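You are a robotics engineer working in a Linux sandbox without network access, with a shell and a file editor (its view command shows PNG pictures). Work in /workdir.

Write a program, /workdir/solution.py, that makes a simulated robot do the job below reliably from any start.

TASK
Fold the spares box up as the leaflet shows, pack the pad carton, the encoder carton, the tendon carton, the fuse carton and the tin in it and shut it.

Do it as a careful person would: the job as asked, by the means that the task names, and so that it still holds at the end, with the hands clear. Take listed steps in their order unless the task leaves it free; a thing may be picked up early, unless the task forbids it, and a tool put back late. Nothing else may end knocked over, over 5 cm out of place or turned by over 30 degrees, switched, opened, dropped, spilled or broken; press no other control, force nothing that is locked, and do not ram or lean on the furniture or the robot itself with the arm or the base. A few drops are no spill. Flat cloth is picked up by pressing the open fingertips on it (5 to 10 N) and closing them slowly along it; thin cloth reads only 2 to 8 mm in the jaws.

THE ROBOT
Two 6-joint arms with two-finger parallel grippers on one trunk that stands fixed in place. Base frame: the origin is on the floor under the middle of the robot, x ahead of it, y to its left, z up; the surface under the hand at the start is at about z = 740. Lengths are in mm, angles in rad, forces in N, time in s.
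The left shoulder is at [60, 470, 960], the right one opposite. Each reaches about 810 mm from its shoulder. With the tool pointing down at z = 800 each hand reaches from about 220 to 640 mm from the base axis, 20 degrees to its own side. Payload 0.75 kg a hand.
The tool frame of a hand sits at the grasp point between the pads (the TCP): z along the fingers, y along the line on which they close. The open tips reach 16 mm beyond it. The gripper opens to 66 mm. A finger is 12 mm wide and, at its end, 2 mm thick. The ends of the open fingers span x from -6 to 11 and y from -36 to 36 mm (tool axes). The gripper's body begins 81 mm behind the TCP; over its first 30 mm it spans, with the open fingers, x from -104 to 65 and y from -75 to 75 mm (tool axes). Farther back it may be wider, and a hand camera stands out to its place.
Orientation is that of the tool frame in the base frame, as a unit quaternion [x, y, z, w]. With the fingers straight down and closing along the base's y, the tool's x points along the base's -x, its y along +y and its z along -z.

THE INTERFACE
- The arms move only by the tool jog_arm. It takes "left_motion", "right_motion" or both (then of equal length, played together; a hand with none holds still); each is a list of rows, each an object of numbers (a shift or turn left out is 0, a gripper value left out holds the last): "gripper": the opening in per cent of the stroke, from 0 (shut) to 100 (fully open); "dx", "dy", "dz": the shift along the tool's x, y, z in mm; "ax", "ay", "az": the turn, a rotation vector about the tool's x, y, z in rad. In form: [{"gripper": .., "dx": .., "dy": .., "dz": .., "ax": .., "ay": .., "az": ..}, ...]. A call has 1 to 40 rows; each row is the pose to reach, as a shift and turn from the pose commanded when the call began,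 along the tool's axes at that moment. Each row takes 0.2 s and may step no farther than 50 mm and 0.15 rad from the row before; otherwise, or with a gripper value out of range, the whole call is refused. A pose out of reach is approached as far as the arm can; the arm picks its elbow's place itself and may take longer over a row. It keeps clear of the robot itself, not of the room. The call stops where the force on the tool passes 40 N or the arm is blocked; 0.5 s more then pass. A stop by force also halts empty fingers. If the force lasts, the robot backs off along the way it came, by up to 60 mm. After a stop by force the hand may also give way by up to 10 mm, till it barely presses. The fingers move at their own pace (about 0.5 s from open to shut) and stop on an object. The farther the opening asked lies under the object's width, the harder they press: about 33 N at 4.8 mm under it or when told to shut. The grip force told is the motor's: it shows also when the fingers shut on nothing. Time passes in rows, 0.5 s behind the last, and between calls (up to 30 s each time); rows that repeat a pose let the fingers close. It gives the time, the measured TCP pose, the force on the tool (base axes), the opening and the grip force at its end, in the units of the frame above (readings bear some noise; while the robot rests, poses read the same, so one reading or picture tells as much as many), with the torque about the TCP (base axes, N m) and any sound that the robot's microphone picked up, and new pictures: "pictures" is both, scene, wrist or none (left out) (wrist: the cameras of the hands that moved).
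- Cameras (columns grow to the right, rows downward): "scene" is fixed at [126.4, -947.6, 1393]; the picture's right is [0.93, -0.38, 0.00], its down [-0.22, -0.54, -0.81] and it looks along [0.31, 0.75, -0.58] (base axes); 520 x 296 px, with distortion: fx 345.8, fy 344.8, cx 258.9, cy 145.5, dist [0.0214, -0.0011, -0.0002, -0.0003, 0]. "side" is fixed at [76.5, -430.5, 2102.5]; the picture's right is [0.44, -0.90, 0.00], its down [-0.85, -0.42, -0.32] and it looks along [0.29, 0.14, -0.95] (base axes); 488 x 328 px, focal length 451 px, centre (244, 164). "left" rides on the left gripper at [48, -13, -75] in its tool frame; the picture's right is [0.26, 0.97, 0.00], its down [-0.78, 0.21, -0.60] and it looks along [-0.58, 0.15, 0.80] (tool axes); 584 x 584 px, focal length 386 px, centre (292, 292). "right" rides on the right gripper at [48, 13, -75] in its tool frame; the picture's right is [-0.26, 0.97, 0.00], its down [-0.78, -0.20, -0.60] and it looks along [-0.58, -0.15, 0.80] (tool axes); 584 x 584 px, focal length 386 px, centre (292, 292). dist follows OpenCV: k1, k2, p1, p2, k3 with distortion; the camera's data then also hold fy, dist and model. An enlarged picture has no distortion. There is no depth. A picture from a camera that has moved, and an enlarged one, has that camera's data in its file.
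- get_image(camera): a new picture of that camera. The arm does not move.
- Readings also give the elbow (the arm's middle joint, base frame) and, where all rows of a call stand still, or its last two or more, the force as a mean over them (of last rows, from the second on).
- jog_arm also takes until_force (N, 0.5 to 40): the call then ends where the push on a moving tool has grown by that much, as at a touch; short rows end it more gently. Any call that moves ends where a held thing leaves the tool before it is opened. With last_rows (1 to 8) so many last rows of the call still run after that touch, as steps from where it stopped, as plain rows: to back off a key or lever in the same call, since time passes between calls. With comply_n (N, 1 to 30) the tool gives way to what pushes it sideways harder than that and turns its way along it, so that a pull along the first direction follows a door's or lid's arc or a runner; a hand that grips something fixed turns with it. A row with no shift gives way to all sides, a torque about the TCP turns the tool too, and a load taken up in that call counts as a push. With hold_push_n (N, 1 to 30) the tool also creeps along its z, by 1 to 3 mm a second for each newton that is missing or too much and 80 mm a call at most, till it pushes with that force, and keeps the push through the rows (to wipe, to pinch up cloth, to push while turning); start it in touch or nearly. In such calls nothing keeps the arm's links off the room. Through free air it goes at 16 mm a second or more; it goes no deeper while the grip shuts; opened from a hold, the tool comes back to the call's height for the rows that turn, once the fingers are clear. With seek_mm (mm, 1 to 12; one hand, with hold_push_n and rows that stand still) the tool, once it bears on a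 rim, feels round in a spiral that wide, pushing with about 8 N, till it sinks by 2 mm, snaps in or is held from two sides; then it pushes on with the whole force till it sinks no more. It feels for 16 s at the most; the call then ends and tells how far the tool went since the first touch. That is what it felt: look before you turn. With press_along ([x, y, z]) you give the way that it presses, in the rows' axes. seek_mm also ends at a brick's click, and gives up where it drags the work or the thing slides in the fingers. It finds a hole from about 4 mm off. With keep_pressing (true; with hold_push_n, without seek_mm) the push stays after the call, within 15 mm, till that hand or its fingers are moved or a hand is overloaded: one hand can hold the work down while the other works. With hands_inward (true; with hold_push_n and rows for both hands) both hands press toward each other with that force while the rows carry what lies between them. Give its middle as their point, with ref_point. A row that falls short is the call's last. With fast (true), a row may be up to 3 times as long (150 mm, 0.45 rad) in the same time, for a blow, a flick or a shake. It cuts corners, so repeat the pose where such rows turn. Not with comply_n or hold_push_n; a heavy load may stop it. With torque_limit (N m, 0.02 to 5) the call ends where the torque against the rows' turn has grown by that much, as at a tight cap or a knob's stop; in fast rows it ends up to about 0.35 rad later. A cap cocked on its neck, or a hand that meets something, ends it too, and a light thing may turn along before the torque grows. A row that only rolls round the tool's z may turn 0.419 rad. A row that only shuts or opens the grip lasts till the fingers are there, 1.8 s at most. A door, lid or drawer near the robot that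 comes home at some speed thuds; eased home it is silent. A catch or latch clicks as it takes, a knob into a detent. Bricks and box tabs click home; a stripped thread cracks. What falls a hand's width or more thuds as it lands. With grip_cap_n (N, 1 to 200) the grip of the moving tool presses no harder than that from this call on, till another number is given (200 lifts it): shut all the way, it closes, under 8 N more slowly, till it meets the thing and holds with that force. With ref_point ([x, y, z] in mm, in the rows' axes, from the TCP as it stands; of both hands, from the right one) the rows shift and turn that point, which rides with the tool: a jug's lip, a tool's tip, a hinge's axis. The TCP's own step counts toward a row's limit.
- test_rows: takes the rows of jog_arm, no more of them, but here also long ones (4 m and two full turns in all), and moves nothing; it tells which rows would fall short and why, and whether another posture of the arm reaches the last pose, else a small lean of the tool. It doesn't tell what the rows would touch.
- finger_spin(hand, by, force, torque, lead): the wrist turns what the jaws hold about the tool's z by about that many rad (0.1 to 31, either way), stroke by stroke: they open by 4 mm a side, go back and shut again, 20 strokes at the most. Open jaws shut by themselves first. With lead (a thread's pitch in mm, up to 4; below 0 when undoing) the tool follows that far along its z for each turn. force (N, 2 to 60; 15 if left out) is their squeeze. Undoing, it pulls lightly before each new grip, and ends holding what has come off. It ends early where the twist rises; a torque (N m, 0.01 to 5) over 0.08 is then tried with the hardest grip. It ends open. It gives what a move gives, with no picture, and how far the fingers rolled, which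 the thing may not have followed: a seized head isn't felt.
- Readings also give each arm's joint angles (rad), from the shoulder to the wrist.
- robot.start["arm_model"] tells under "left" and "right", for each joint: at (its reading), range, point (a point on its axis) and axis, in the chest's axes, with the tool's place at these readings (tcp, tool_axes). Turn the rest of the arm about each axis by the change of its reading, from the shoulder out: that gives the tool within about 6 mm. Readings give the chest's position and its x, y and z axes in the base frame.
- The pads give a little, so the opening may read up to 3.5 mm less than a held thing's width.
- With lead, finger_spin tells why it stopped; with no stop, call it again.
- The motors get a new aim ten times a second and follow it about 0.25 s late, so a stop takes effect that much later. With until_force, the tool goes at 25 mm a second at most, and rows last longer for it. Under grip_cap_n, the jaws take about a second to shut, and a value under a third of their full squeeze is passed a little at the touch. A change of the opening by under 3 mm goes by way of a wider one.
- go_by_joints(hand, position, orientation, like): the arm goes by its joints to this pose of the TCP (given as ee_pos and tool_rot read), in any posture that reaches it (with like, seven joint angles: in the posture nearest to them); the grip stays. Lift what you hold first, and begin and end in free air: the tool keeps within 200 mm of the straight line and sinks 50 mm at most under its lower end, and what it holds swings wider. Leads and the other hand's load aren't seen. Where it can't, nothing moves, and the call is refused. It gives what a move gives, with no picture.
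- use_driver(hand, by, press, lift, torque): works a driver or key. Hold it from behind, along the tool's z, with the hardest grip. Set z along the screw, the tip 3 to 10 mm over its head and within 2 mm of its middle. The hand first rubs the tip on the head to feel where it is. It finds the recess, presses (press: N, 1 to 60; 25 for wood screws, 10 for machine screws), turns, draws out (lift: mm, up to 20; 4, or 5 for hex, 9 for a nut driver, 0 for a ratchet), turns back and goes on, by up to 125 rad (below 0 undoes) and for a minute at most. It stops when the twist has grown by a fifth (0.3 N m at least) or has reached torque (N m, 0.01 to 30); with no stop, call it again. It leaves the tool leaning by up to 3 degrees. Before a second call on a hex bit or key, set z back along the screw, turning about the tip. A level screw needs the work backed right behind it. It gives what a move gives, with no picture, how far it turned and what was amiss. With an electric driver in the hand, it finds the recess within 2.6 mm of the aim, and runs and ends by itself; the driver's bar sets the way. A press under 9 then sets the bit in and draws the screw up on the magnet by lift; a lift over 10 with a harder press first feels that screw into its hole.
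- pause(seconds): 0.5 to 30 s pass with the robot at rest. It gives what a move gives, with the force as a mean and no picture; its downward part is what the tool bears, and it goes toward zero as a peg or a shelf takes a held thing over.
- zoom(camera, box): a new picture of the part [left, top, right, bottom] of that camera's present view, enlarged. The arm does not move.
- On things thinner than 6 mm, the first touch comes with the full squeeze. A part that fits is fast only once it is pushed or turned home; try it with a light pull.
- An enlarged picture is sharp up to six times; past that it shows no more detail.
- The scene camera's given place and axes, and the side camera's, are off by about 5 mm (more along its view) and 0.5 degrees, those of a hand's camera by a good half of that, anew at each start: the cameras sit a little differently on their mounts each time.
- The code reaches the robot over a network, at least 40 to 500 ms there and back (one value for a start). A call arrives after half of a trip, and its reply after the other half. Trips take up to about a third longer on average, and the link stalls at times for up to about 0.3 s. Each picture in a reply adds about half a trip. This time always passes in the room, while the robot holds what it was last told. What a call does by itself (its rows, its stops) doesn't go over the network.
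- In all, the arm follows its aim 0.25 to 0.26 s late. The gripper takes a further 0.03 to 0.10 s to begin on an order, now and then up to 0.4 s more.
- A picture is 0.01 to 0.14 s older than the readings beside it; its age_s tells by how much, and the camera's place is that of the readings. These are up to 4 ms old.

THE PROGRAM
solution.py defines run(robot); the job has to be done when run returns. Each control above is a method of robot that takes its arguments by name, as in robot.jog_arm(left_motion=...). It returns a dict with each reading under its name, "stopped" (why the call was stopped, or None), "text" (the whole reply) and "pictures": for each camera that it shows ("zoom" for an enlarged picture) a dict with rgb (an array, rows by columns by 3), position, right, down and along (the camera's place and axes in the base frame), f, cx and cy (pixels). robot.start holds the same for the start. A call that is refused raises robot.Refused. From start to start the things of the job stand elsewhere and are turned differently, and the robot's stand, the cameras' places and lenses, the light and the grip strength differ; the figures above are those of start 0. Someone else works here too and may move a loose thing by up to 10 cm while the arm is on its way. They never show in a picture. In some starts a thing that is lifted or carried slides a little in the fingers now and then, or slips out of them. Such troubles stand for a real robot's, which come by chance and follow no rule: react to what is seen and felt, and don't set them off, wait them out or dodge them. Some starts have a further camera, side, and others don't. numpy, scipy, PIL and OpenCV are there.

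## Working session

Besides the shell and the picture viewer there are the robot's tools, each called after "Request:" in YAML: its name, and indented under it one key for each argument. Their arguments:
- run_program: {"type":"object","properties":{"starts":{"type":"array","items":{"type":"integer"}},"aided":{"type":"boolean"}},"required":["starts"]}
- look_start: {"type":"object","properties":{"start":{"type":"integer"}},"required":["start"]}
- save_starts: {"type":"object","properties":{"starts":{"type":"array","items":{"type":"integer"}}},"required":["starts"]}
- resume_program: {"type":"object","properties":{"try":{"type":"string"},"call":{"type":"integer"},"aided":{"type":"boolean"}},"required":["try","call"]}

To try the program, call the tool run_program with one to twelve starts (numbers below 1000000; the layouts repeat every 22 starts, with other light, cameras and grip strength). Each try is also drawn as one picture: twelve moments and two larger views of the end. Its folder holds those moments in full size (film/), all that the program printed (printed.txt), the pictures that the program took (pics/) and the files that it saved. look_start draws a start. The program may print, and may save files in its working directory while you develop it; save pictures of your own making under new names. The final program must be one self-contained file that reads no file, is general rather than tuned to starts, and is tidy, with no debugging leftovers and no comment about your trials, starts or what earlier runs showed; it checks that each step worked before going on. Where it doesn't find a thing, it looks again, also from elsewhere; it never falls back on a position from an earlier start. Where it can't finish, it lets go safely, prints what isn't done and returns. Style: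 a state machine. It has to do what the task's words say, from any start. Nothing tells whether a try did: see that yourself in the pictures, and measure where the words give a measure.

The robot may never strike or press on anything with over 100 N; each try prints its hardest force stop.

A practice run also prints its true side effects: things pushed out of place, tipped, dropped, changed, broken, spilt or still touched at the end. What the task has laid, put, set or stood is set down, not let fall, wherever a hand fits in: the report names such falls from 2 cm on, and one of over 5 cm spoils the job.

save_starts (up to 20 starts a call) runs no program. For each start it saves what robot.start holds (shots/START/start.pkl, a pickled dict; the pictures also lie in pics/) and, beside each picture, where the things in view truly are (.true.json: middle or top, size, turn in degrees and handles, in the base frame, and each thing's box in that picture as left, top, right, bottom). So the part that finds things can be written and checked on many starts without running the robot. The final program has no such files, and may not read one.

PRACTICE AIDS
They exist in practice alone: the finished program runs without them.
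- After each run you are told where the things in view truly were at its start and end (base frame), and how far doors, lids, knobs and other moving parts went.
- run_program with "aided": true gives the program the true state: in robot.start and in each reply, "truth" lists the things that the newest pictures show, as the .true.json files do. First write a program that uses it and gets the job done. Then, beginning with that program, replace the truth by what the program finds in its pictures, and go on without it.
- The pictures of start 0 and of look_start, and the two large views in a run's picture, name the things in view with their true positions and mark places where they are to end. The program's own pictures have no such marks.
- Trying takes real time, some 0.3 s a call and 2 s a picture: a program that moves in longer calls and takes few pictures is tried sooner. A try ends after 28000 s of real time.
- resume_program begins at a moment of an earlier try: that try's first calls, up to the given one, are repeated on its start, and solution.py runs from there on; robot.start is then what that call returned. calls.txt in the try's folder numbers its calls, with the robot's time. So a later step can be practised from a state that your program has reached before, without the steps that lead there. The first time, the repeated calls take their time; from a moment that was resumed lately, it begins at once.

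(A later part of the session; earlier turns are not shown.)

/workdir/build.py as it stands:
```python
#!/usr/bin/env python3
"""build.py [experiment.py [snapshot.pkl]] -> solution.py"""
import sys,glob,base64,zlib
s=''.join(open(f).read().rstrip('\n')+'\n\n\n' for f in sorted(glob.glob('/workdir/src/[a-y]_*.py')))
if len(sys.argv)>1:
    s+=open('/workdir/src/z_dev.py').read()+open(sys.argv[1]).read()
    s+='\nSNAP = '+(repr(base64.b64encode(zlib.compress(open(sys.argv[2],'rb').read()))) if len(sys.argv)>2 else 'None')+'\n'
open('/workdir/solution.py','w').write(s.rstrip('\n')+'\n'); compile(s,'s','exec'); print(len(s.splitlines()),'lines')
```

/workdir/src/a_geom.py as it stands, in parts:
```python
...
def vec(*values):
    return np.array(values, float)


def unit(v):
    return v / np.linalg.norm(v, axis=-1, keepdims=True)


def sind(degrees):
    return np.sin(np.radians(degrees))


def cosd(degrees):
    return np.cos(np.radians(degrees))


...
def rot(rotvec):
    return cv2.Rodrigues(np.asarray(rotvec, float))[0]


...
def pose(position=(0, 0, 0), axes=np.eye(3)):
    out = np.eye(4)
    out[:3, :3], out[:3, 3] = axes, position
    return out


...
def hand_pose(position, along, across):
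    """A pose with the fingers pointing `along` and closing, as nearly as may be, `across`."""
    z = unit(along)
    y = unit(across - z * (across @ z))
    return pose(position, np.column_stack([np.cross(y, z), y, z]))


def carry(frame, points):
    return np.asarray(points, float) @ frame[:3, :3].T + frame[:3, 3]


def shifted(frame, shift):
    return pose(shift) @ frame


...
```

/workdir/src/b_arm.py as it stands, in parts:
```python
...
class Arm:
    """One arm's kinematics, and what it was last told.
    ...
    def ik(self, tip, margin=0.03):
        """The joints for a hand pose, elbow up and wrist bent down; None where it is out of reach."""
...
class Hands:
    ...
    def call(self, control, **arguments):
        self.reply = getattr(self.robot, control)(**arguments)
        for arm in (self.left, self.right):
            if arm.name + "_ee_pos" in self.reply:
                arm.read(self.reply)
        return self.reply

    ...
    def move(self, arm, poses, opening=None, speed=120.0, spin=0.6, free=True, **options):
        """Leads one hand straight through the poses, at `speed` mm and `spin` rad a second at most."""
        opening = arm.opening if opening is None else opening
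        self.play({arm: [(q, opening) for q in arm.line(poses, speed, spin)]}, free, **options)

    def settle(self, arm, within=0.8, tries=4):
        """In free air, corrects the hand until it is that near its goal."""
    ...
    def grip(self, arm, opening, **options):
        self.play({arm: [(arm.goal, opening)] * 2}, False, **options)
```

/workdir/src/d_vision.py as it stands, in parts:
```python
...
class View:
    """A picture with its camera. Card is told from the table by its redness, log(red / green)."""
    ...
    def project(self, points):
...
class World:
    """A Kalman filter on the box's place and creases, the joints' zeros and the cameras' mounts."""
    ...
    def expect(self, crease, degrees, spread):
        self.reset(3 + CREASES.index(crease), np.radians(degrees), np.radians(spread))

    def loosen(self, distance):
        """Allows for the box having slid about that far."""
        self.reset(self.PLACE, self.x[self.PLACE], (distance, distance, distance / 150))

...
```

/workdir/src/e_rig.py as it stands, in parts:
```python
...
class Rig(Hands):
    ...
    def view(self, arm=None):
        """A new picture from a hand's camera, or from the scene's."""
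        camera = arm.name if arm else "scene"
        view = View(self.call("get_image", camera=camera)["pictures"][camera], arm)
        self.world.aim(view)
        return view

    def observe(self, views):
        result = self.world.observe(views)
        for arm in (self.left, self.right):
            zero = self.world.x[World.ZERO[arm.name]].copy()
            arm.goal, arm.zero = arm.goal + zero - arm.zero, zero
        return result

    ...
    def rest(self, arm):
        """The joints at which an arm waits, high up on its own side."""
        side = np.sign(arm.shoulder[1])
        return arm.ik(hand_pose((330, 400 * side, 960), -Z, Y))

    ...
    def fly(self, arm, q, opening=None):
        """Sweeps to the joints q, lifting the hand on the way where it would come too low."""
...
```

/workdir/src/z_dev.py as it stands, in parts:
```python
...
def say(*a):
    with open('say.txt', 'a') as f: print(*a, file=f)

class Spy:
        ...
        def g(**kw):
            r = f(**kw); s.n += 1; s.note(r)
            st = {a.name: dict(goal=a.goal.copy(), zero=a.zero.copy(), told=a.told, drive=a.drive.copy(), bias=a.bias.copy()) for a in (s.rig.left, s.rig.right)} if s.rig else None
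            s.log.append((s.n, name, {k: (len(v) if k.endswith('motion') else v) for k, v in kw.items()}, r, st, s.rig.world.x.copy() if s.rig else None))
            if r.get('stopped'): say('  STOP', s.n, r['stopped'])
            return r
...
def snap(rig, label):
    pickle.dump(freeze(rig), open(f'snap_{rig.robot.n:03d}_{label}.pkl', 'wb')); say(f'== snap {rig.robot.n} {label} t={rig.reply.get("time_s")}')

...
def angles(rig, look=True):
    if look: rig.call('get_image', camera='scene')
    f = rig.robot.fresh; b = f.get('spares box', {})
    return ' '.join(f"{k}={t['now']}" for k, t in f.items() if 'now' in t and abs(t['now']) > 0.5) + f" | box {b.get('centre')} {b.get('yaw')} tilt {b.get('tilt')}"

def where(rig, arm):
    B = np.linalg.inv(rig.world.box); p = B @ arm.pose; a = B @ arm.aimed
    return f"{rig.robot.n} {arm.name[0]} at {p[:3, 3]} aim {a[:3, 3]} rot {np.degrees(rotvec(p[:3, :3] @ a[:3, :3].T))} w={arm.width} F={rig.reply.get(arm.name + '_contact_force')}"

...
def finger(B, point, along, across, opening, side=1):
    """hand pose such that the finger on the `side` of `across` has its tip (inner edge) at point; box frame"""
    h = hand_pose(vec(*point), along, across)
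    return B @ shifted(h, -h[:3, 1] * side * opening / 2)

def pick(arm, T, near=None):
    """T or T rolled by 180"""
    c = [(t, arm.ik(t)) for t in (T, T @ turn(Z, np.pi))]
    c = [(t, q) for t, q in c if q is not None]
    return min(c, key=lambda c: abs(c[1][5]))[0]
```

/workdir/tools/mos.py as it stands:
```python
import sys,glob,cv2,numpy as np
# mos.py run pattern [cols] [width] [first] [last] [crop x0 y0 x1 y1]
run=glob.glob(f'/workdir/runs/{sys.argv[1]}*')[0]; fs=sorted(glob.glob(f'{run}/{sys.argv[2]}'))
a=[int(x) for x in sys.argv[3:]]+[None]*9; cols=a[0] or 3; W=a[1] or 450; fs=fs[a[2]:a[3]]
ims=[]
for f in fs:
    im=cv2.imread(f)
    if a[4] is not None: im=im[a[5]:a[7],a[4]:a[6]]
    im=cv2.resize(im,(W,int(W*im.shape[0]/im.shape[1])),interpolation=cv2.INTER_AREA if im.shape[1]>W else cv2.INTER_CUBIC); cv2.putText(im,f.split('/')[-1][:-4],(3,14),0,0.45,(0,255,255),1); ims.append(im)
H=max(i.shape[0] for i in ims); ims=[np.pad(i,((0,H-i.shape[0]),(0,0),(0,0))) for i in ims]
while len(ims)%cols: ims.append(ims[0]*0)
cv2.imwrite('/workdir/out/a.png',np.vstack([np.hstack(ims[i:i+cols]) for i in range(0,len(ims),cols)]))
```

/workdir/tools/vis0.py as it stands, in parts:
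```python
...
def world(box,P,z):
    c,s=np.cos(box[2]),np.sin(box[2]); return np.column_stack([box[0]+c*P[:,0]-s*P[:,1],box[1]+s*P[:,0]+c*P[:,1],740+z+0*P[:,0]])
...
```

```bash
cd /workdir && cat > ex/p3.py <<'E'
def experiment(g):
    L,R,w=g.left,g.right,g.world
    g.move(L,[shifted(L.aimed,Z*80)],free=False); g.fly(L,g.rest(L))
    g.move(R,[shifted(R.aimed,Z*60)]); w.loosen(4); say(g.observe([g.view(R)]),w.x[:3]); B=w.box
    def H(t,z=2.5,op=66): return pick(R,finger(B,(-71,-10,z),vec(-sind(t),0,-cosd(t)),X,op))
    g.move(R,[H(-1.5,10)],opening=66); g.settle(R); say(where(g,R))
    g.move(R,[H(-1.5,-2)],speed=20); say(where(g,R))
    snap(g,'down')
    g.move(R,[H(-1.5,-2,62)],opening=0,free=False,grip_cap_n=6); g.grip(R,0); say(where(g,R)); g.view(R)
    for t in (10,25,45):
        g.move(R,[H(t,-2,R.width)],free=False,spin=0.3); say(where(g,R)); say(angles(g)); g.view(R)
    g.grip(R,66); g.move(R,[shifted(R.aimed,Z*60)]); say(angles(g))
    g.call('pause',seconds=5); say(angles(g))
E
./build.py ex/p3.py runs/010_start4/snap_066_end.pkl
```

```text
799 lines
```

Request:
resume_program:
  try: "010_start4"
  call: 66
  aided: true

```text
start 4: the program ran to its end; ended at 143 s after 16 calls; force stops 0; side effects: none; picture: runs/012_start4/film.png
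truly, at the start (base frame, mm): spares box middle [492.0, -37.0, 741.0], turned -173.0 degrees; pad carton middle [297.0, 30.0, 749.0], turned -177.0 degrees; spares box inside top [493.0, -38.0, 743.0], turned -173.0 degrees; encoder carton middle [364.0, 302.0, 750.0], turned -13.0 degrees; tendon carton middle [441.0, 218.0, 749.0], turned -11.0 degrees; fuse carton middle [581.0, 275.0, 749.0], turned 168.0 degrees; tin middle [582.0, 161.0, 749.0], turned 108.0 degrees; spares box inner wall middle [472.0, 132.0, 741.0], turned to -0.0 degrees (shut 90.0, open 0.0); spares box right side middle [386.0, -50.0, 741.0], turned to -0.0 degrees (shut 90.0, open 0.0); spares box right front ear middle [373.0, 62.0, 741.0], turned to -0.0 degrees (shut 90.0, open 0.0); spares box wall top middle [475.0, 103.0, 741.0], turned to -0.0 degrees (shut 90.0, open 0.0); spares box front wall middle [479.0, 75.0, 741.0], turned to -0.0 degrees (shut 90.0, open 0.0); spares box right back ear middle [400.0, -161.0, 741.0], turned to 0.0 degrees (shut 90.0, open 0.0); spares box left front ear middle [585.0, 88.0, 741.0], turned to -0.0 degrees (shut 90.0, open 0.0); spares box back wall middle [506.0, -148.0, 741.0], turned to -0.0 degrees (shut 90.0, open 0.0); spares box right lid wing middle [423.0, -269.0, 741.0], turned to 0.0 degrees (shut 90.0, open 0.0)
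truly, at the end (base frame, mm): spares box middle [498.0, -38.0, 742.0], turned -173.0 degrees; pad carton middle [297.0, 30.0, 749.0], turned -177.0 degrees; spares box inside top [499.0, -39.0, 743.0], turned -173.0 degrees; encoder carton middle [364.0, 302.0, 750.0], turned -13.0 degrees; tendon carton middle [441.0, 218.0, 749.0], turned -11.0 degrees; fuse carton middle [581.0, 275.0, 749.0], turned 168.0 degrees; tin middle [582.0, 161.0, 749.0], turned 108.0 degrees; spares box right side middle [392.0, -52.0, 742.0], turned to 0.5 degrees (shut 90.0, open 0.0); spares box right back ear middle [407.0, -162.0, 742.0], turned to 0.0 degrees (shut 90.0, open 0.0); spares box right front ear middle [378.0, 60.0, 742.0], turned to 0.0 degrees (shut 90.0, open 0.0); spares box back wall middle [513.0, -149.0, 742.0], turned to -0.0 degrees (shut 90.0, open 0.0); spares box front wall middle [484.0, 74.0, 742.0], turned to 0.2 degrees (shut 90.0, open 0.0); spares box wall top middle [480.0, 102.0, 742.0], turned to -0.0 degrees (shut 90.0, open 0.0); spares box inner wall middle [476.0, 131.0, 742.0], turned to -0.0 degrees (shut 90.0, open 0.0); spares box left side middle [605.0, -24.0, 742.0], turned to 0.1 degrees (shut 90.0, open 0.0); spares box right lid wing middle [431.0, -271.0, 742.0], turned to 0.0 degrees (shut 90.0, open 0.0)
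truly, parts that move: spares box inner wall turns from 90 (shut) to 0 (open) degrees: -0 at the start, -0 to -0 on the way, -0 at the end; spares box right side turns from 90 (shut) to 0 (open) degrees: -0 at the start, -0 to 0.6 on the way, 0.5 at the end; spares box right front ear turns from 90 (shut) to 0 (open) degrees: -0 at the start, -0 to -0 on the way, 0 at the end; spares box wall top turns from 90 (shut) to 0 (open) degrees: -0 at the start, -0 to -0 on the way, -0 at the end; spares box front wall turns from 90 (shut) to 0 (open) degrees: -0 at the start, -0 to 0.2 on the way, 0.2 at the end; spares box right back ear turns from 90 (shut) to 0 (open) degrees: 0 at the start, 0 to 0 on the way, 0 at the end; spares box left front ear turns from 90 (shut) to 0 (open) degrees: -0 at the start, -0 to -0 on the way, 0 at the end; spares box back wall turns from 90 (shut) to 0 (open) degrees: -0 at the start, -0 to -0 on the way, -0 at the end
         ~~~~~~~~~~^^^^^
  File "solution.py", line 795, in experiment
    g.move(R,[H(t,-2,R.width)],free=False,spin=0.3); say(where(g,R)); say(angles(g)); g.view(R)
              ~^^^^^^^^^^^^^^
  File "solution.py", line 789, in H
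    def H(t,z=2.5,op=66): return pick(R,finger(B,(-71,-10,z),vec(-sind(t),0,-cosd(t)),X,op))
                                 ~~~~^^^^^^^^^^^^^^^^^^^^^^^^^^^^^^^^^^^^^^^^^^^^^^^^^^^^^^^
  File "solution.py", line 783, in pick
    return min(c, key=lambda c: abs(c[1][5]))[0]
           ~~~^^^^^^^^^^^^^^^^^^^^^^^^^^^^^^^
ValueError: min() iterable argument is empty
```

```bash
cd /workdir && cat runs/012*/say.txt; python3 tools/mos.py 012 'pics/*right.png' 5 300
```

```text
(np.int64(139), np.int64(142)) [495.7 -34.    0.1]
75 r at [-101.7   -9.    11.7] aim [-104.   -10.     9.1] rot [ 0.1 -0.2  0. ] w=65.9 F=[-0.7, 0.9, -5.2]
76 r at [-103.1  -10.6    2.1] aim [-104.   -10.    -2.9] rot [ 0.4 -0.3 -0.2] w=65.6 F=[-8.3, -10.9, 12.1]
== snap 76 down t=138.3
78 r at [-100.4   -9.3    2.4] aim [-102.   -10.    -2.8] rot [ 0.2 -0.1 -0.1] w=57.8 F=[-3.9, -3.5, 8.1]
80 r at [-98.4  -9.1   7.6] aim [-99.5 -10.    3. ] rot [ 0.2 -0.3  0.2] w=43.6 F=[-13.4, -15.1, 4.6]
 | box [498.0, -38.0, 742.0] -173.0 tilt 0
Traceback (most recent call last):
  File "solution.py", line 768, in run
    try: experiment(rig)
         ~~~~~~~~~~^^^^^
  File "solution.py", line 795, in experiment
    g.move(R,[H(t,-2,R.width)],free=False,spin=0.3); say(where(g,R)); say(angles(g)); g.view(R)
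              ~^^^^^^^^^^^^^^
  File "solution.py", line 789, in H
    def H(t,z=2.5,op=66): return pick(R,finger(B,(-71,-10,z),vec(-sind(t),0,-cosd(t)),X,op))
                                 ~~~~^^^^^^^^^^^^^^^^^^^^^^^^^^^^^^^^^^^^^^^^^^^^^^^^^^^^^^^
  File "solution.py", line 783, in pick
    return min(c, key=lambda c: abs(c[1][5]))[0]
           ~~~^^^^^^^^^^^^^^^^^^^^^^^^^^^^^^^
ValueError: min() iterable argument is empty

== snap 82 end t=None
```

View /workdir/out/a.png

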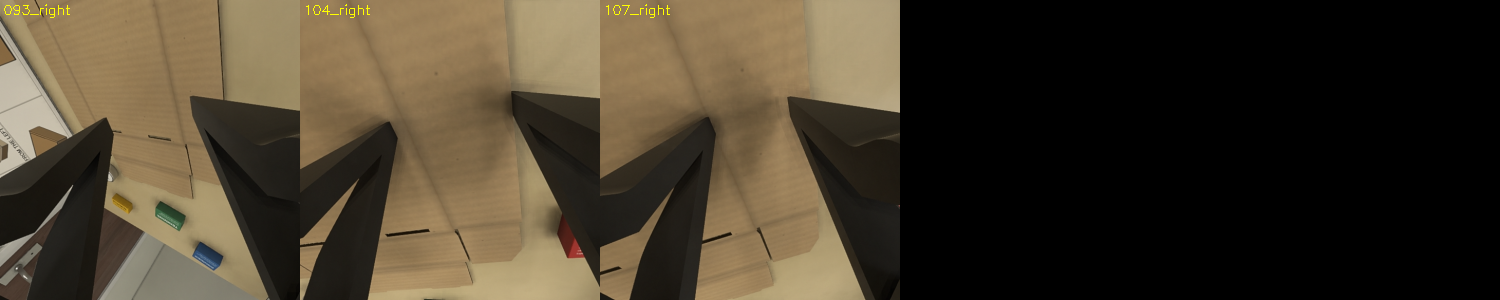

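```bash
cd /workdir && cat > ex/p3.py <<'E'
def experiment(g):
    L,R,w=g.left,g.right,g.world
    for t0,pen,cap,spin in ((-4,4,6,0.3),(-4,4,3,0.7),(-4,6,10,0.7),(-6,6,6,0.7)):
        g.move(R,[shifted(R.aimed,Z*60)],opening=66,grip_cap_n=200); w.loosen(4); g.observe([g.view(R)]); B=w.box
        def H(t,z=2.5,op=66): return pick(R,finger(B,(-70,-10,z),vec(-sind(t),0,-cosd(t)),X,op))
        g.move(R,[H(t0,12)],opening=66); g.settle(R,1.2); say('---',t0,pen,cap,spin)
        g.move(R,[H(t0,2.5-pen)],speed=20); say(where(g,R))
        g.move(R,[H(t0,2.5-pen,62)],opening=0,free=False,grip_cap_n=cap); g.grip(R,0); say(where(g,R))
        try: g.move(R,[H(10,2.5-pen,R.width)],free=False,spin=spin)
        except Trouble as e: say(e)
        say(where(g,R)); g.view(R); say(angles(g,False)); 
        g.grip(R,66); g.view(R); say(angles(g,False))
E
./build.py ex/p3.py runs/012_start4/snap_082_end.pkl
```

```text
798 lines
```

Request:
resume_program:
  try: "012_start4"
  call: 82
  aided: true

```text
start 4: the program ran to its end; ended at 190 s after 42 calls; force stops 0; side effects: spares box is still touched; picture: runs/013_start4/film.png
truly, at the start (base frame, mm): spares box middle [492.0, -37.0, 741.0], turned -173.0 degrees; pad carton middle [297.0, 30.0, 749.0], turned -177.0 degrees; spares box inside top [493.0, -38.0, 743.0], turned -173.0 degrees; encoder carton middle [364.0, 302.0, 750.0], turned -13.0 degrees; tendon carton middle [441.0, 218.0, 749.0], turned -11.0 degrees; fuse carton middle [581.0, 275.0, 749.0], turned 168.0 degrees; tin middle [582.0, 161.0, 749.0], turned 108.0 degrees; spares box inner wall middle [472.0, 132.0, 741.0], turned to -0.0 degrees (shut 90.0, open 0.0); spares box right side middle [386.0, -50.0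, 741.0], turned to -0.0 degrees (shut 90.0, open 0.0); spares box right front ear middle [373.0, 62.0, 741.0], turned to -0.0 degrees (shut 90.0, open 0.0); spares box wall top middle [475.0, 103.0, 741.0], turned to -0.0 degrees (shut 90.0, open 0.0); spares box front wall middle [479.0, 75.0, 741.0], turned to -0.0 degrees (shut 90.0, open 0.0); spares box right back ear middle [400.0, -161.0, 741.0], turned to 0.0 degrees (shut 90.0, open 0.0); spares box left front ear middle [585.0, 88.0, 741.0], turned to -0.0 degrees (shut 90.0, open 0.0); spares box back wall middle [506.0, -148.0, 741.0], turned to -0.0 degrees (shut 90.0, open 0.0); spares box right lid wing middle [423.0, -269.0, 741.0], turned to 0.0 degrees (shut 90.0, open 0.0)
truly, at the end (base frame, mm): spares box middle [530.0, -27.0, 741.0], turned -174.0 degrees; pad carton middle [297.0, 30.0, 749.0], turned -177.0 degrees; spares box inside top [531.0, -29.0, 743.0], turned -174.0 degrees; encoder carton middle [364.0, 302.0, 750.0], turned -13.0 degrees; tendon carton middle [441.0, 218.0, 749.0], turned -11.0 degrees; fuse carton middle [581.0, 275.0, 749.0], turned 168.0 degrees; tin middle [607.0, 168.0, 749.0], turned 108.0 degrees; spares box right side middle [424.0, -39.0, 742.0], turned to 0.6 degrees (shut 90.0, open 0.0); spares box right back ear middle [436.0, -150.0, 742.0], turned to 0.2 degrees (shut 90.0, open 0.0); spares box right front ear middle [412.0, 73.0, 742.0], turned to 0.0 degrees (shut 90.0, open 0.0); spares box back wall middle [543.0, -139.0, 742.0], turned to 0.1 degrees (shut 90.0, open 0.0); spares box front wall middle [518.0, 84.0, 742.0], turned to 0.2 degrees (shut 90.0, open 0.0); spares box wall top middle [515.0, 113.0, 742.0], turned to 0.0 degrees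 (shut 90.0, open 0.0); spares box inner wall middle [512.0, 141.0, 742.0], turned to 0.0 degrees (shut 90.0, open 0.0); spares box left side middle [637.0, -16.0, 742.0], turned to 0.1 degrees (shut 90.0, open 0.0); spares box right lid wing middle [459.0, -259.0, 742.0], turned to 0.0 degrees (shut 90.0, open 0.0)
truly, parts that move: spares box inner wall turns from 90 (shut) to 0 (open) degrees: -0 at the start, -0 to -0 on the way, 0 at the end; spares box right side turns from 90 (shut) to 0 (open) degrees: -0 at the start, -0 to 1 on the way, 0.6 at the end; spares box right front ear turns from 90 (shut) to 0 (open) degrees: -0 at the start, -0 to -0 on the way, 0 at the end; spares box wall top turns from 90 (shut) to 0 (open) degrees: -0 at the start, -0 to -0 on the way, 0 at the end; spares box front wall turns from 90 (shut) to 0 (open) degrees: -0 at the start, -0 to 0.2 on the way, 0.2 at the end; spares box right back ear turns from 90 (shut) to 0 (open) degrees: 0 at the start, 0 to 0.2 on the way, 0.2 at the end; spares box left front ear turns from 90 (shut) to 0 (open) degrees: -0 at the start, -0 to -0 on the way, 0 at the end; spares box back wall turns from 90 (shut) to 0 (open) degrees: -0 at the start, -0 to 0.1 on the way, 0.1 at the end
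```

```bash
cd /workdir && cat runs/013*/say.txt; python3 tools/mos.py 013 'pics/*right.png' 6 250
```

```text
--- -4 4 6 0.3
86 r at [-102.6  -12.     2.7] aim [-102.9  -10.    -3.8] rot [-0.4 -0.   0.4] w=66.0 F=[-7.7, -11.2, 15.7]
88 r at [-104.3  -10.9    2.4] aim [-100.9  -10.    -3.7] rot [-0.9  0.3  2. ] w=61.8 F=[-14.5, -16.6, 16.2]
89 r at [-98.8  -9.4   7.4] aim [-100.4  -10.     3.9] rot [ 0.2 -0.2  0.2] w=37.5 F=[-7.1, -7.5, 2.9]
right side=1.0 | box [507.0, -36.0, 741.0] -173.0 tilt 0
right side=1.0 | box [517.0, -33.0, 741.0] -174.0 tilt 0
--- -4 4 3 0.7
98 r at [-101.9   -9.3    3.1] aim [-102.9  -10.    -3.8] rot [-0.  -0.3  0.3] w=66.0 F=[-14.2, -17.9, 12.5]
100 r at [-103.    -8.8    2.9] aim [-100.9  -10.    -3.7] rot [-0.2 -0.1  0.6] w=62.9 F=[-14.9, -15.9, 10.8]
101 r at [-100.3   -8.9    7.9] aim [-101.  -10.    4.] rot [-0.1 -0.5 -0.1] w=48.7 F=[-16.0, -17.7, 3.6]
right side=1.0 | box [517.0, -34.0, 741.0] -174.0 tilt 0
right side=1.0 | box [524.0, -31.0, 741.0] -174.0 tilt 0
--- -4 6 10 0.7
108 r at [-103.2   -9.2    2.9] aim [-102.9  -10.    -5.8] rot [-0.1 -0.2 -0. ] w=65.9 F=[-8.9, -11.5, 14.4]
110 r at [-106.9   -6.5    2. ] aim [-100.9  -10.    -5.7] rot [-0.5  0.6  1.8] w=51.4 F=[-12.5, -13.4, 14.9]
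the right hand can't reach [429. -45. 741.]
110 r at [-106.9   -6.5    2. ] aim [-100.9  -10.    -5.7] rot [-0.5  0.6  1.8] w=51.4 F=[-12.5, -13.4, 14.9]
right side=1.0 | box [524.0, -31.0, 741.0] -174.0 tilt 0
right side=0.6 | box [525.0, -31.0, 742.0] -174.0 tilt 0
--- -6 6 6 0.7
118 r at [-102.7   -9.9    4.2] aim [-102.8  -10.    -6.9] rot [ 0.  -0.3  0.2] w=66.0 F=[-14.5, -18.1, 19.0]
120 r at [-103.8   -8.6    3.7] aim [-100.8  -10.    -6.7] rot [-0.2  0.2  1.5] w=62.2 F=[-16.2, -18.5, 18.7]
121 r at [-97.5  -8.3   7.2] aim [-100.6  -10.     1.9] rot [ 0.3 -0.9 -0.3] w=42.9 F=[-3.6, -3.7, 5.8]
right side=0.6 | box [522.0, -31.0, 741.0] -173.0 tilt 0
right side=0.6 | box [530.0, -28.0, 741.0] -174.0 tilt 0
== snap 124 end t=None
```

View /workdir/out/a.png

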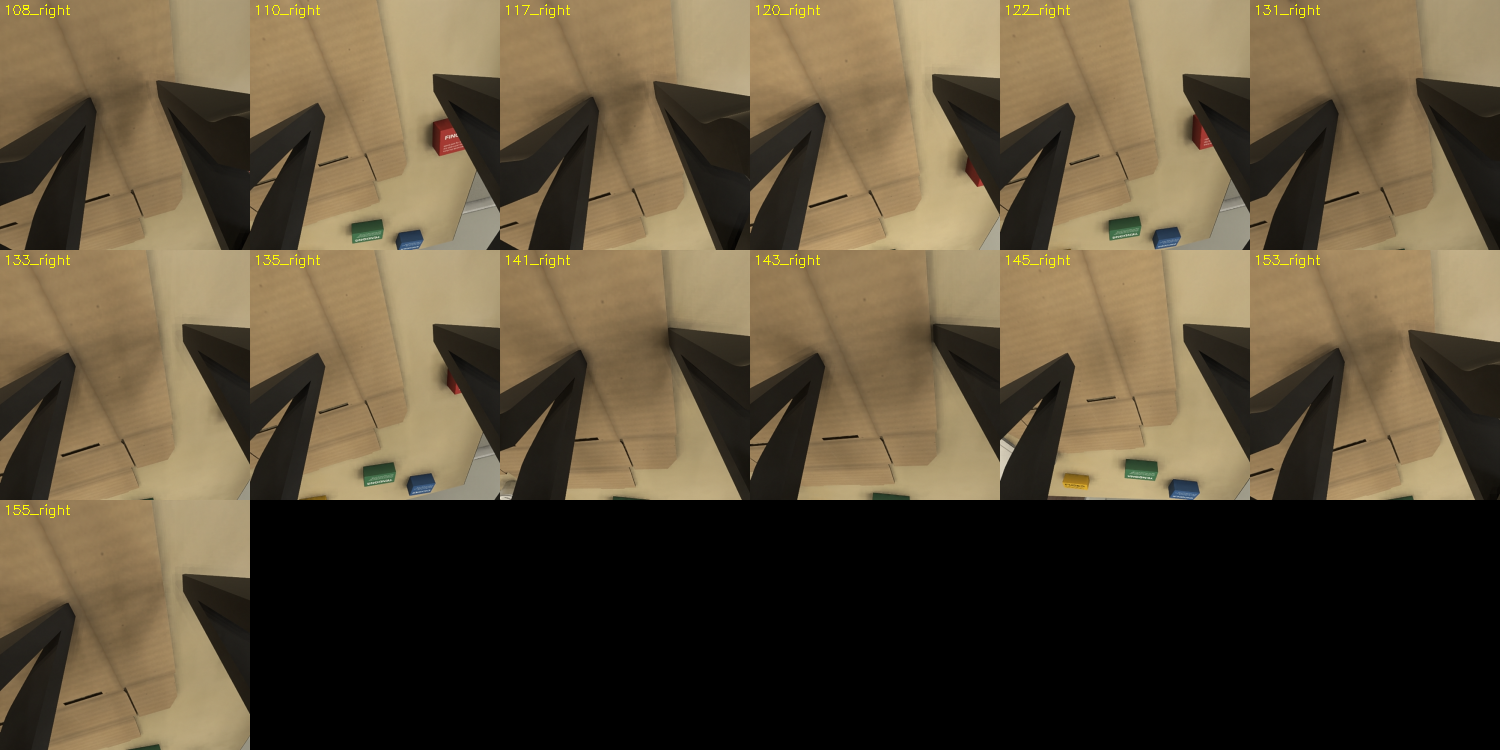

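```bash
cd /workdir && cat >> src/z_dev.py <<'E'
def zoom(g, arm, point, k=4):
    """zoom of the hand camera about a base-frame point"""
    v = View(g.robot.start['pictures'][arm.name], None); a0 = Arm(g.robot.start, arm.name)
    m = g.world.x[World.MOUNT[arm.name]]
    v.frame = arm.pose @ np.linalg.inv(a0.pose) @ v.given @ pose(m[:3], rot(m[3:]))
    h = 292 / k; x, y = np.clip(v.project(point), h, 584 - h)
    g.call('zoom', camera=arm.name, box=[float(x - h), float(y - h), float(x + h), float(y + h)])

E
cat > ex/p3.py <<'E'
def experiment(g):
    L,R,w=g.left,g.right,g.world; B=w.box
    def H(t,z=2.5,op=66): return pick(R,finger(B,(-69.5,-10,z),vec(-sind(t),0,-cosd(t)),X,op))
    g.fly(R,R.ik(H(0,70))); w.loosen(4); g.observe([g.view(R)]); B=w.box
    def look():
        say(where(g,R)); zoom(g,R,carry(B,(-125,-10,3)),4); say(angles(g,False))
    t0,pen=-3,6
    g.move(R,[H(t0,12)],opening=66); g.settle(R,1.2)
    g.move(R,[H(t0,2.5-pen)],speed=20); look()
    snap(g,'down')
    g.move(R,[H(t0,2.5-pen,62)],opening=0,free=False,grip_cap_n=9); g.grip(R,0); look()
    for t in (-1,1,3,6,12):
        g.move(R,[H(t,2.5-pen,R.width)],free=False); look()
E
./build.py ex/p3.py runs/008_start19/snap_037_end.pkl
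```

```text
807 lines
```

Request:
resume_program:
  try: "008_start19"
  call: 37
  aided: true

```text
start 19: the program ran to its end; ended at 109 s after 22 calls; force stops 0; side effects: spares box is still touched; spares box right side is still touched; picture: runs/014_start19/film.png
truly, at the start (base frame, mm): spares box middle [444.0, -112.0, 741.0], turned -169.0 degrees; pad carton middle [274.0, 191.0, 749.0], turned -86.0 degrees; spares box inside top [444.0, -114.0, 743.0], turned -169.0 degrees; encoder carton middle [431.0, 142.0, 750.0], turned -111.0 degrees; tendon carton middle [523.0, 132.0, 749.0], turned -149.0 degrees; fuse carton middle [433.0, 221.0, 749.0], turned 100.0 degrees; tin middle [617.0, 96.0, 749.0], turned 91.0 degrees; spares box right side middle [339.0, -132.0, 741.0], turned to -0.0 degrees (shut 90.0, open 0.0); spares box right front ear middle [318.0, -21.0, 741.0], turned to -0.0 degrees (shut 90.0, open 0.0); spares box inner wall middle [413.0, 55.0, 741.0], turned to -0.0 degrees (shut 90.0, open 0.0); spares box front wall middle [423.0, -2.0, 741.0], turned to -0.0 degrees (shut 90.0, open 0.0); spares box wall top middle [418.0, 27.0, 741.0], turned to -0.0 degrees (shut 90.0, open 0.0); spares box right back ear middle [360.0, -242.0, 741.0], turned to 0.0 degrees (shut 90.0, open 0.0); spares box back wall middle [465.0, -223.0, 741.0], turned to -0.0 degrees (shut 90.0, open 0.0); spares box left front ear middle [528.0, 18.0, 741.0], turned to -0.0 degrees (shut 90.0, open 0.0); spares box left side middle [549.0, -92.0, 741.0], turned to -0.0 degrees (shut 90.0, open 0.0)
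truly, at the end (base frame, mm): spares box middle [450.0, -108.0, 741.0], turned -171.0 degrees; pad carton middle [274.0, 191.0, 749.0], turned -86.0 degrees; spares box inside top [450.0, -110.0, 743.0], turned -171.0 degrees; encoder carton middle [431.0, 142.0, 750.0], turned -111.0 degrees; tendon carton middle [523.0, 132.0, 749.0], turned -149.0 degrees; fuse carton middle [433.0, 221.0, 749.0], turned 100.0 degrees; tin middle [617.0, 96.0, 749.0], turned 91.0 degrees; spares box right side middle [345.0, -126.0, 749.0], turned to 16.6 degrees (shut 90.0, open 0.0); spares box right back ear middle [364.0, -236.0, 749.0], turned to 0.1 degrees (shut 90.0, open 0.0); spares box right front ear middle [327.0, -15.0, 749.0], turned to 0.1 degrees (shut 90.0, open 0.0); spares box back wall middle [468.0, -219.0, 741.0], turned to 0.1 degrees (shut 90.0, open 0.0); spares box front wall middle [432.0, 2.0, 742.0], turned to 0.1 degrees (shut 90.0, open 0.0); spares box wall top middle [427.0, 31.0, 742.0], turned to -0.0 degrees (shut 90.0, open 0.0); spares box inner wall middle [422.0, 59.0, 742.0], turned to -0.0 degrees (shut 90.0, open 0.0); spares box left side middle [556.0, -91.0, 742.0], turned to 0.0 degrees (shut 90.0, open 0.0); spares box right lid wing middle [391.0, -344.0, 742.0], turned to 0.0 degrees (shut 90.0, open 0.0)
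truly, parts that move: spares box right side turns from 90 (shut) to 0 (open) degrees: -0 at the start, -0 to 16.6 on the way, 16.6 at the end; spares box right front ear turns from 90 (shut) to 0 (open) degrees: -0 at the start, -0 to 0.1 on the way, 0.1 at the end; spares box inner wall turns from 90 (shut) to 0 (open) degrees: -0 at the start, -0 to -0 on the way, -0 at the end; spares box front wall turns from 90 (shut) to 0 (open) degrees: -0 at the start, -0 to 0.1 on the way, 0.1 at the end; spares box wall top turns from 90 (shut) to 0 (open) degrees: -0 at the start, -0 to -0 on the way, -0 at the end; spares box right back ear turns from 90 (shut) to 0 (open) degrees: 0 at the start, 0 to 0.1 on the way, 0.1 at the end; spares box back wall turns from 90 (shut) to 0 (open) degrees: -0 at the start, -0 to 0.1 on the way, 0.1 at the end; spares box left front ear turns from 90 (shut) to 0 (open) degrees: -0 at the start, -0 to -0 on the way, -0 at the end
```

```bash
cd /workdir && cat runs/014*/say.txt; python3 tools/mos.py 014 'pics/*.png' 4 350
```

```text
45 r at [-103.3  -11.2    1.8] aim [-102.5  -10.    -5.2] rot [-0.5  0.2  0.8] w=66.2 F=[-9.9, -11.8, 26.5]
 | box [444.0, -112.0, 741.0] -169.0 tilt 0
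== snap 46 down t=None
48 r at [-102.8  -10.2    1.8] aim [-100.5  -10.    -5.1] rot [-0.4  0.4  1.2] w=61.2 F=[-13.1, -14.4, 25.4]
 | box [444.0, -112.0, 741.0] -169.0 tilt 0
50 r at [-97.3  -6.    2.4] aim [-100.1  -10.    -4. ] rot [ 0.7 -0.5 -0. ] w=59.1 F=[-10.3, -9.9, 16.1]
right side=1.3 | box [449.0, -109.0, 741.0] -171.0 tilt 0
52 r at [-96.3  -5.6   3.2] aim [-99. -10.  -3.] rot [ 0.5 -0.7 -0. ] w=59.2 F=[-11.0, -10.7, 16.1]
right side=3.5 | box [450.0, -109.0, 741.0] -171.0 tilt 0
54 r at [-96.3  -5.5   4.1] aim [-99.1 -10.   -2. ] rot [ 0.5 -0.8 -0.1] w=58.9 F=[-10.1, -8.2, 14.6]
right side=6.1 | box [450.0, -108.0, 741.0] -171.0 tilt 0
56 r at [-96.1  -5.4   6.2] aim [-98.8 -10.   -0.4] rot [ 0.7 -0.6 -0.1] w=58.8 F=[-10.2, -8.2, 13.1]
right side=9.6 | box [450.0, -108.0, 741.0] -171.0 tilt 0
58 r at [-95.3  -5.3   9. ] aim [-98.3 -10.    2.6] rot [ 0.6 -0.9 -0.2] w=58.1 F=[-12.0, -9.4, 15.5]
right side=16.4 | box [450.0, -108.0, 741.0] -171.0 tilt 0
== snap 59 end t=None
```

View /workdir/out/a.png

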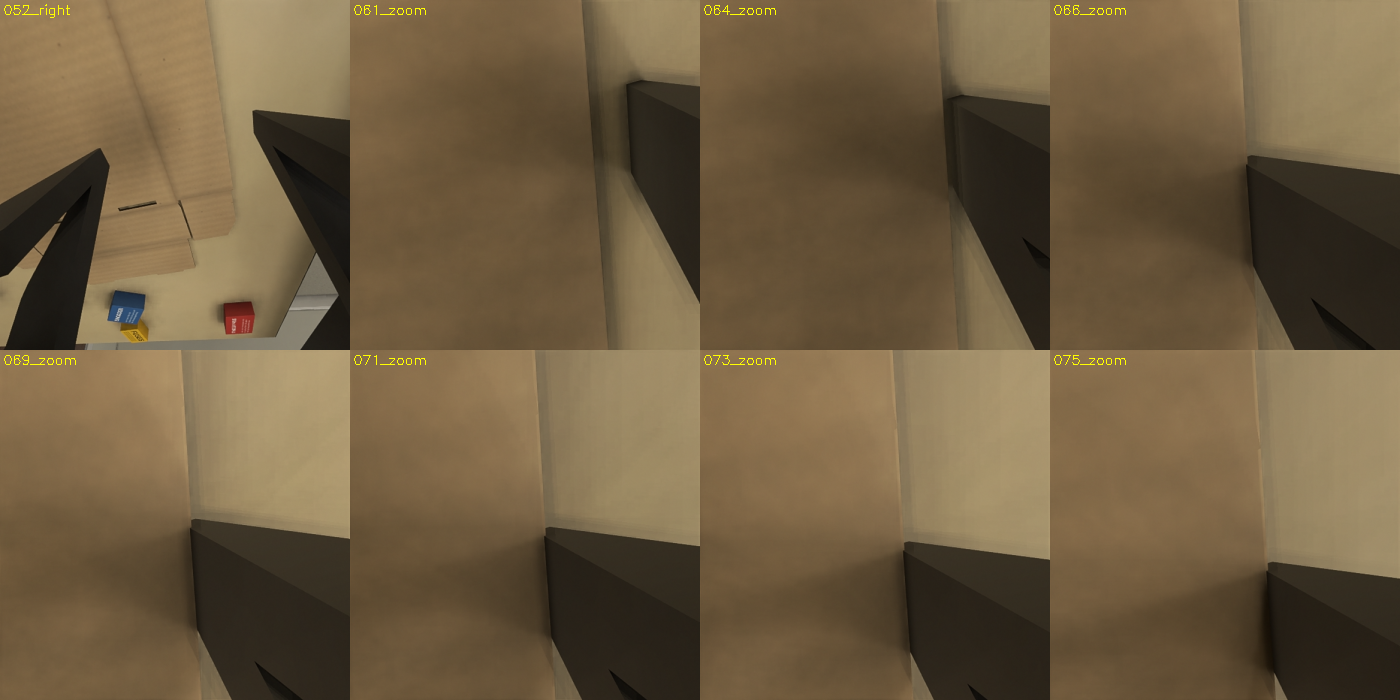

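```bash
cd /workdir && cat > ex/p4.py <<'E'
def experiment(g):
    L,R,w=g.left,g.right,g.world; B=w.box
    def H(t,z=2.5,op=66): return pick(R,finger(B,(-69.5,-10,z),vec(-sind(t),0,-cosd(t)),X,op))
    def look():
        say(where(g,R)); g.view(R); say(angles(g,False))
    for t in (20,30,40):
        try: g.move(R,[H(t,-3.5,R.width)],free=False,spin=0.3); look()
        except Exception as e: say(t,e)
    snap(g,'up')
    g.grip(R,66,grip_cap_n=200); look()
    g.move(R,[shifted(R.aimed,Z*70-B[:3,0]*20)],free=False); look()
    g.call('pause',seconds=10); look()
E
./build.py ex/p4.py runs/014_start19/snap_059_end.pkl
```

```text
806 lines
```

Request:
resume_program:
  try: "014_start19"
  call: 59
  aided: true

```text
start 19: the program ran to its end; ended at 131 s after 12 calls; force stops 0; side effects: none; picture: runs/015_start19/film.png
truly, at the start (base frame, mm): spares box middle [444.0, -112.0, 741.0], turned -169.0 degrees; pad carton middle [274.0, 191.0, 749.0], turned -86.0 degrees; spares box inside top [444.0, -114.0, 743.0], turned -169.0 degrees; encoder carton middle [431.0, 142.0, 750.0], turned -111.0 degrees; tendon carton middle [523.0, 132.0, 749.0], turned -149.0 degrees; fuse carton middle [433.0, 221.0, 749.0], turned 100.0 degrees; tin middle [617.0, 96.0, 749.0], turned 91.0 degrees; spares box right side middle [339.0, -132.0, 741.0], turned to -0.0 degrees (shut 90.0, open 0.0); spares box right front ear middle [318.0, -21.0, 741.0], turned to -0.0 degrees (shut 90.0, open 0.0); spares box inner wall middle [413.0, 55.0, 741.0], turned to -0.0 degrees (shut 90.0, open 0.0); spares box front wall middle [423.0, -2.0, 741.0], turned to -0.0 degrees (shut 90.0, open 0.0); spares box wall top middle [418.0, 27.0,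 741.0], turned to -0.0 degrees (shut 90.0, open 0.0); spares box right back ear middle [360.0, -242.0, 741.0], turned to 0.0 degrees (shut 90.0, open 0.0); spares box back wall middle [465.0, -223.0, 741.0], turned to -0.0 degrees (shut 90.0, open 0.0); spares box left front ear middle [528.0, 18.0, 741.0], turned to -0.0 degrees (shut 90.0, open 0.0); spares box left side middle [549.0, -92.0, 741.0], turned to -0.0 degrees (shut 90.0, open 0.0)
truly, at the end (base frame, mm): spares box middle [466.0, -107.0, 742.0], turned -173.0 degrees; pad carton middle [274.0, 191.0, 749.0], turned -86.0 degrees; spares box inside top [466.0, -109.0, 743.0], turned -173.0 degrees; encoder carton middle [431.0, 142.0, 750.0], turned -111.0 degrees; tendon carton middle [523.0, 132.0, 749.0], turned -149.0 degrees; fuse carton middle [433.0, 221.0, 749.0], turned 100.0 degrees; tin middle [617.0, 96.0, 749.0], turned 91.0 degrees; spares box right side middle [360.0, -120.0, 747.0], turned to 11.4 degrees (shut 90.0, open 0.0); spares box right back ear middle [373.0, -231.0, 747.0], turned to 0.1 degrees (shut 90.0, open 0.0); spares box right front ear middle [347.0, -8.0, 747.0], turned to 0.0 degrees (shut 90.0, open 0.0); spares box back wall middle [479.0, -219.0, 742.0], turned to -0.0 degrees (shut 90.0, open 0.0); spares box front wall middle [453.0, 4.0, 742.0], turned to 0.4 degrees (shut 90.0, open 0.0); spares box wall top middle [449.0, 33.0, 742.0], turned to -0.0 degrees (shut 90.0, open 0.0); spares box right lid wing middle [396.0, -340.0, 742.0], turned to 0.0 degrees (shut 90.0, open 0.0); spares box inner wall middle [446.0, 61.0, 742.0], turned to -0.0 degrees (shut 90.0, open 0.0); spares box left side middle [572.0, -95.0, 742.0], turned to 0.0 degrees (shut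 90.0, open 0.0)
truly, parts that move: spares box right side turns from 90 (shut) to 0 (open) degrees: -0 at the start, -0 to 26.2 on the way, 11.4 at the end; spares box right front ear turns from 90 (shut) to 0 (open) degrees: -0 at the start, -0 to 0.1 on the way, 0 at the end; spares box inner wall turns from 90 (shut) to 0 (open) degrees: -0 at the start, -0 to -0 on the way, -0 at the end; spares box front wall turns from 90 (shut) to 0 (open) degrees: -0 at the start, -0 to 0.6 on the way, 0.4 at the end; spares box wall top turns from 90 (shut) to 0 (open) degrees: -0 at the start, -0 to -0 on the way, -0 at the end; spares box right back ear turns from 90 (shut) to 0 (open) degrees: 0 at the start, 0 to 0.1 on the way, 0.1 at the end; spares box back wall turns from 90 (shut) to 0 (open) degrees: -0 at the start, -0 to 0.2 on the way, -0 at the end; spares box left front ear turns from 90 (shut) to 0 (open) degrees: -0 at the start, -0 to -0 on the way, -0 at the end
```

```bash
cd /workdir && cat runs/015*/say.txt; python3 tools/mos.py 015 'pics/*.png' 6 250
```

```text
60 r at [-93.5  -5.1  13.1] aim [-96.8 -10.    6.4] rot [ 0.4 -0.4 -0.1] w=57.4 F=[-12.0, -10.4, 14.2]
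right side=26.2 | box [450.0, -108.0, 741.0] -171.0 tilt 0
62 r at [-90.8  -6.1  14.4] aim [-94.4 -10.   10.9] rot [ 0.7 -0.6  0. ] w=40.7 F=[-11.3, -8.9, 9.3]
right side=12.5 | box [448.0, -110.0, 741.0] -170.0 tilt 0
64 r at [-82.3 -10.4   7.6] aim [-85.1 -10.    9.6] rot [-0.  -0.2 -0.5] w=6.3 F=[-15.1, -12.0, 4.7]
right side=12.5 | box [448.0, -110.0, 741.0] -170.0 tilt 0
== snap 65 up t=None
66 r at [-81.8  -4.2  24.2] aim [-85.1 -10.    9.6] rot [ 0.8 -0.2 -0.6] w=63.0 F=[-9.9, -8.2, 19.1]
right side=11.4 front wall=0.6 | box [470.0, -105.0, 741.0] -174.0 tilt 0
68 r at [-105.2  -10.1   76.1] aim [-105.1  -10.    79.6] rot [-0.1 -0.1 -0.2] w=65.9 F=[16.3, 13.1, -5.7]
right side=11.4 | box [466.0, -107.0, 742.0] -173.0 tilt 0
70 r at [-106.4  -10.2   77.6] aim [-105.1  -10.    79.6] rot [-0.1  0.  -0.2] w=65.9 F=[9.2, 7.5, -5.2]
right side=11.4 | box [466.0, -107.0, 742.0] -173.0 tilt 0
== snap 71 end t=None
```

View /workdir/out/a.png

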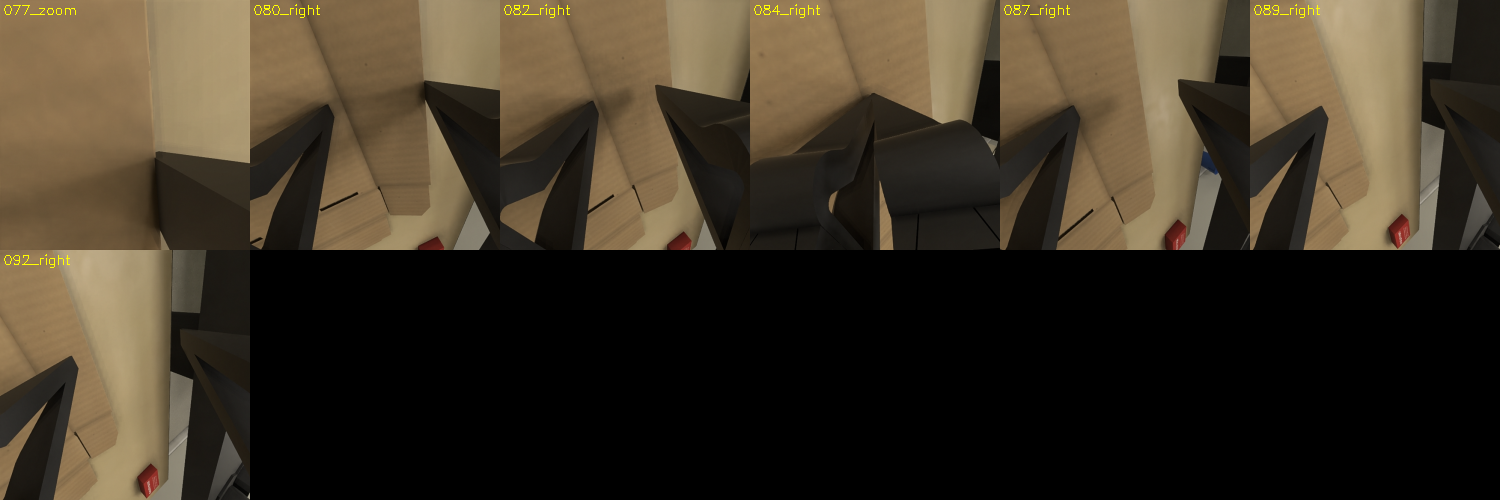

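```bash
cd /workdir && cat > ex/p5.py <<'E'
def experiment(g):
    L,R,w=g.left,g.right,g.world
    w.x[:3]=(465.4,-107.9,np.radians(7)); w.loosen(3); w.expect(('side',-1),11,3); g.observe([g.view(R)]); B=w.box; say(w.x[:3],w.angles[('side',-1)])
    def look():
        say(where(g,R)); g.view(R); say(angles(g,False))
    H=pick(L,B@hand_pose((30,60,2.5),unit(vec(0.3,-0.5,-1)),X))
    g.fly(L,L.ik(shifted(H,Z*80)),0)
    g.move(L,[shifted(H,Z*8)]); g.move(L,[shifted(H,-Z*8)],speed=40); say(where(g,L))
    al=unit(vec(1,0,-1.1))
    def F(u,z): return pick(R,B@hand_pose((u,-45,z),al,-X))
    def arc(a,r=38): return F(-81.4-r*cosd(a)-3*sind(a),1.25+r*sind(a)-3*cosd(a))
    g.move(R,[F(-150,70),F(-150,5)],opening=0); g.settle(R,1.2)
    g.move(R,[F(-125,5),arc(20),arc(40)],speed=40); look()
    last=40
    for a in (60,90,110,130,150):
        g.move(R,[arc(x) for x in range(last,a+1,10)],speed=40); look()
        last=max(a-60,10)
        g.move(R,[arc(x) for x in range(a,last-1,-10)],speed=60); look()
    g.call('pause',seconds=20); look()
E
./build.py ex/p5.py runs/015_start19/snap_071_end.pkl
```

```text
813 lines
```

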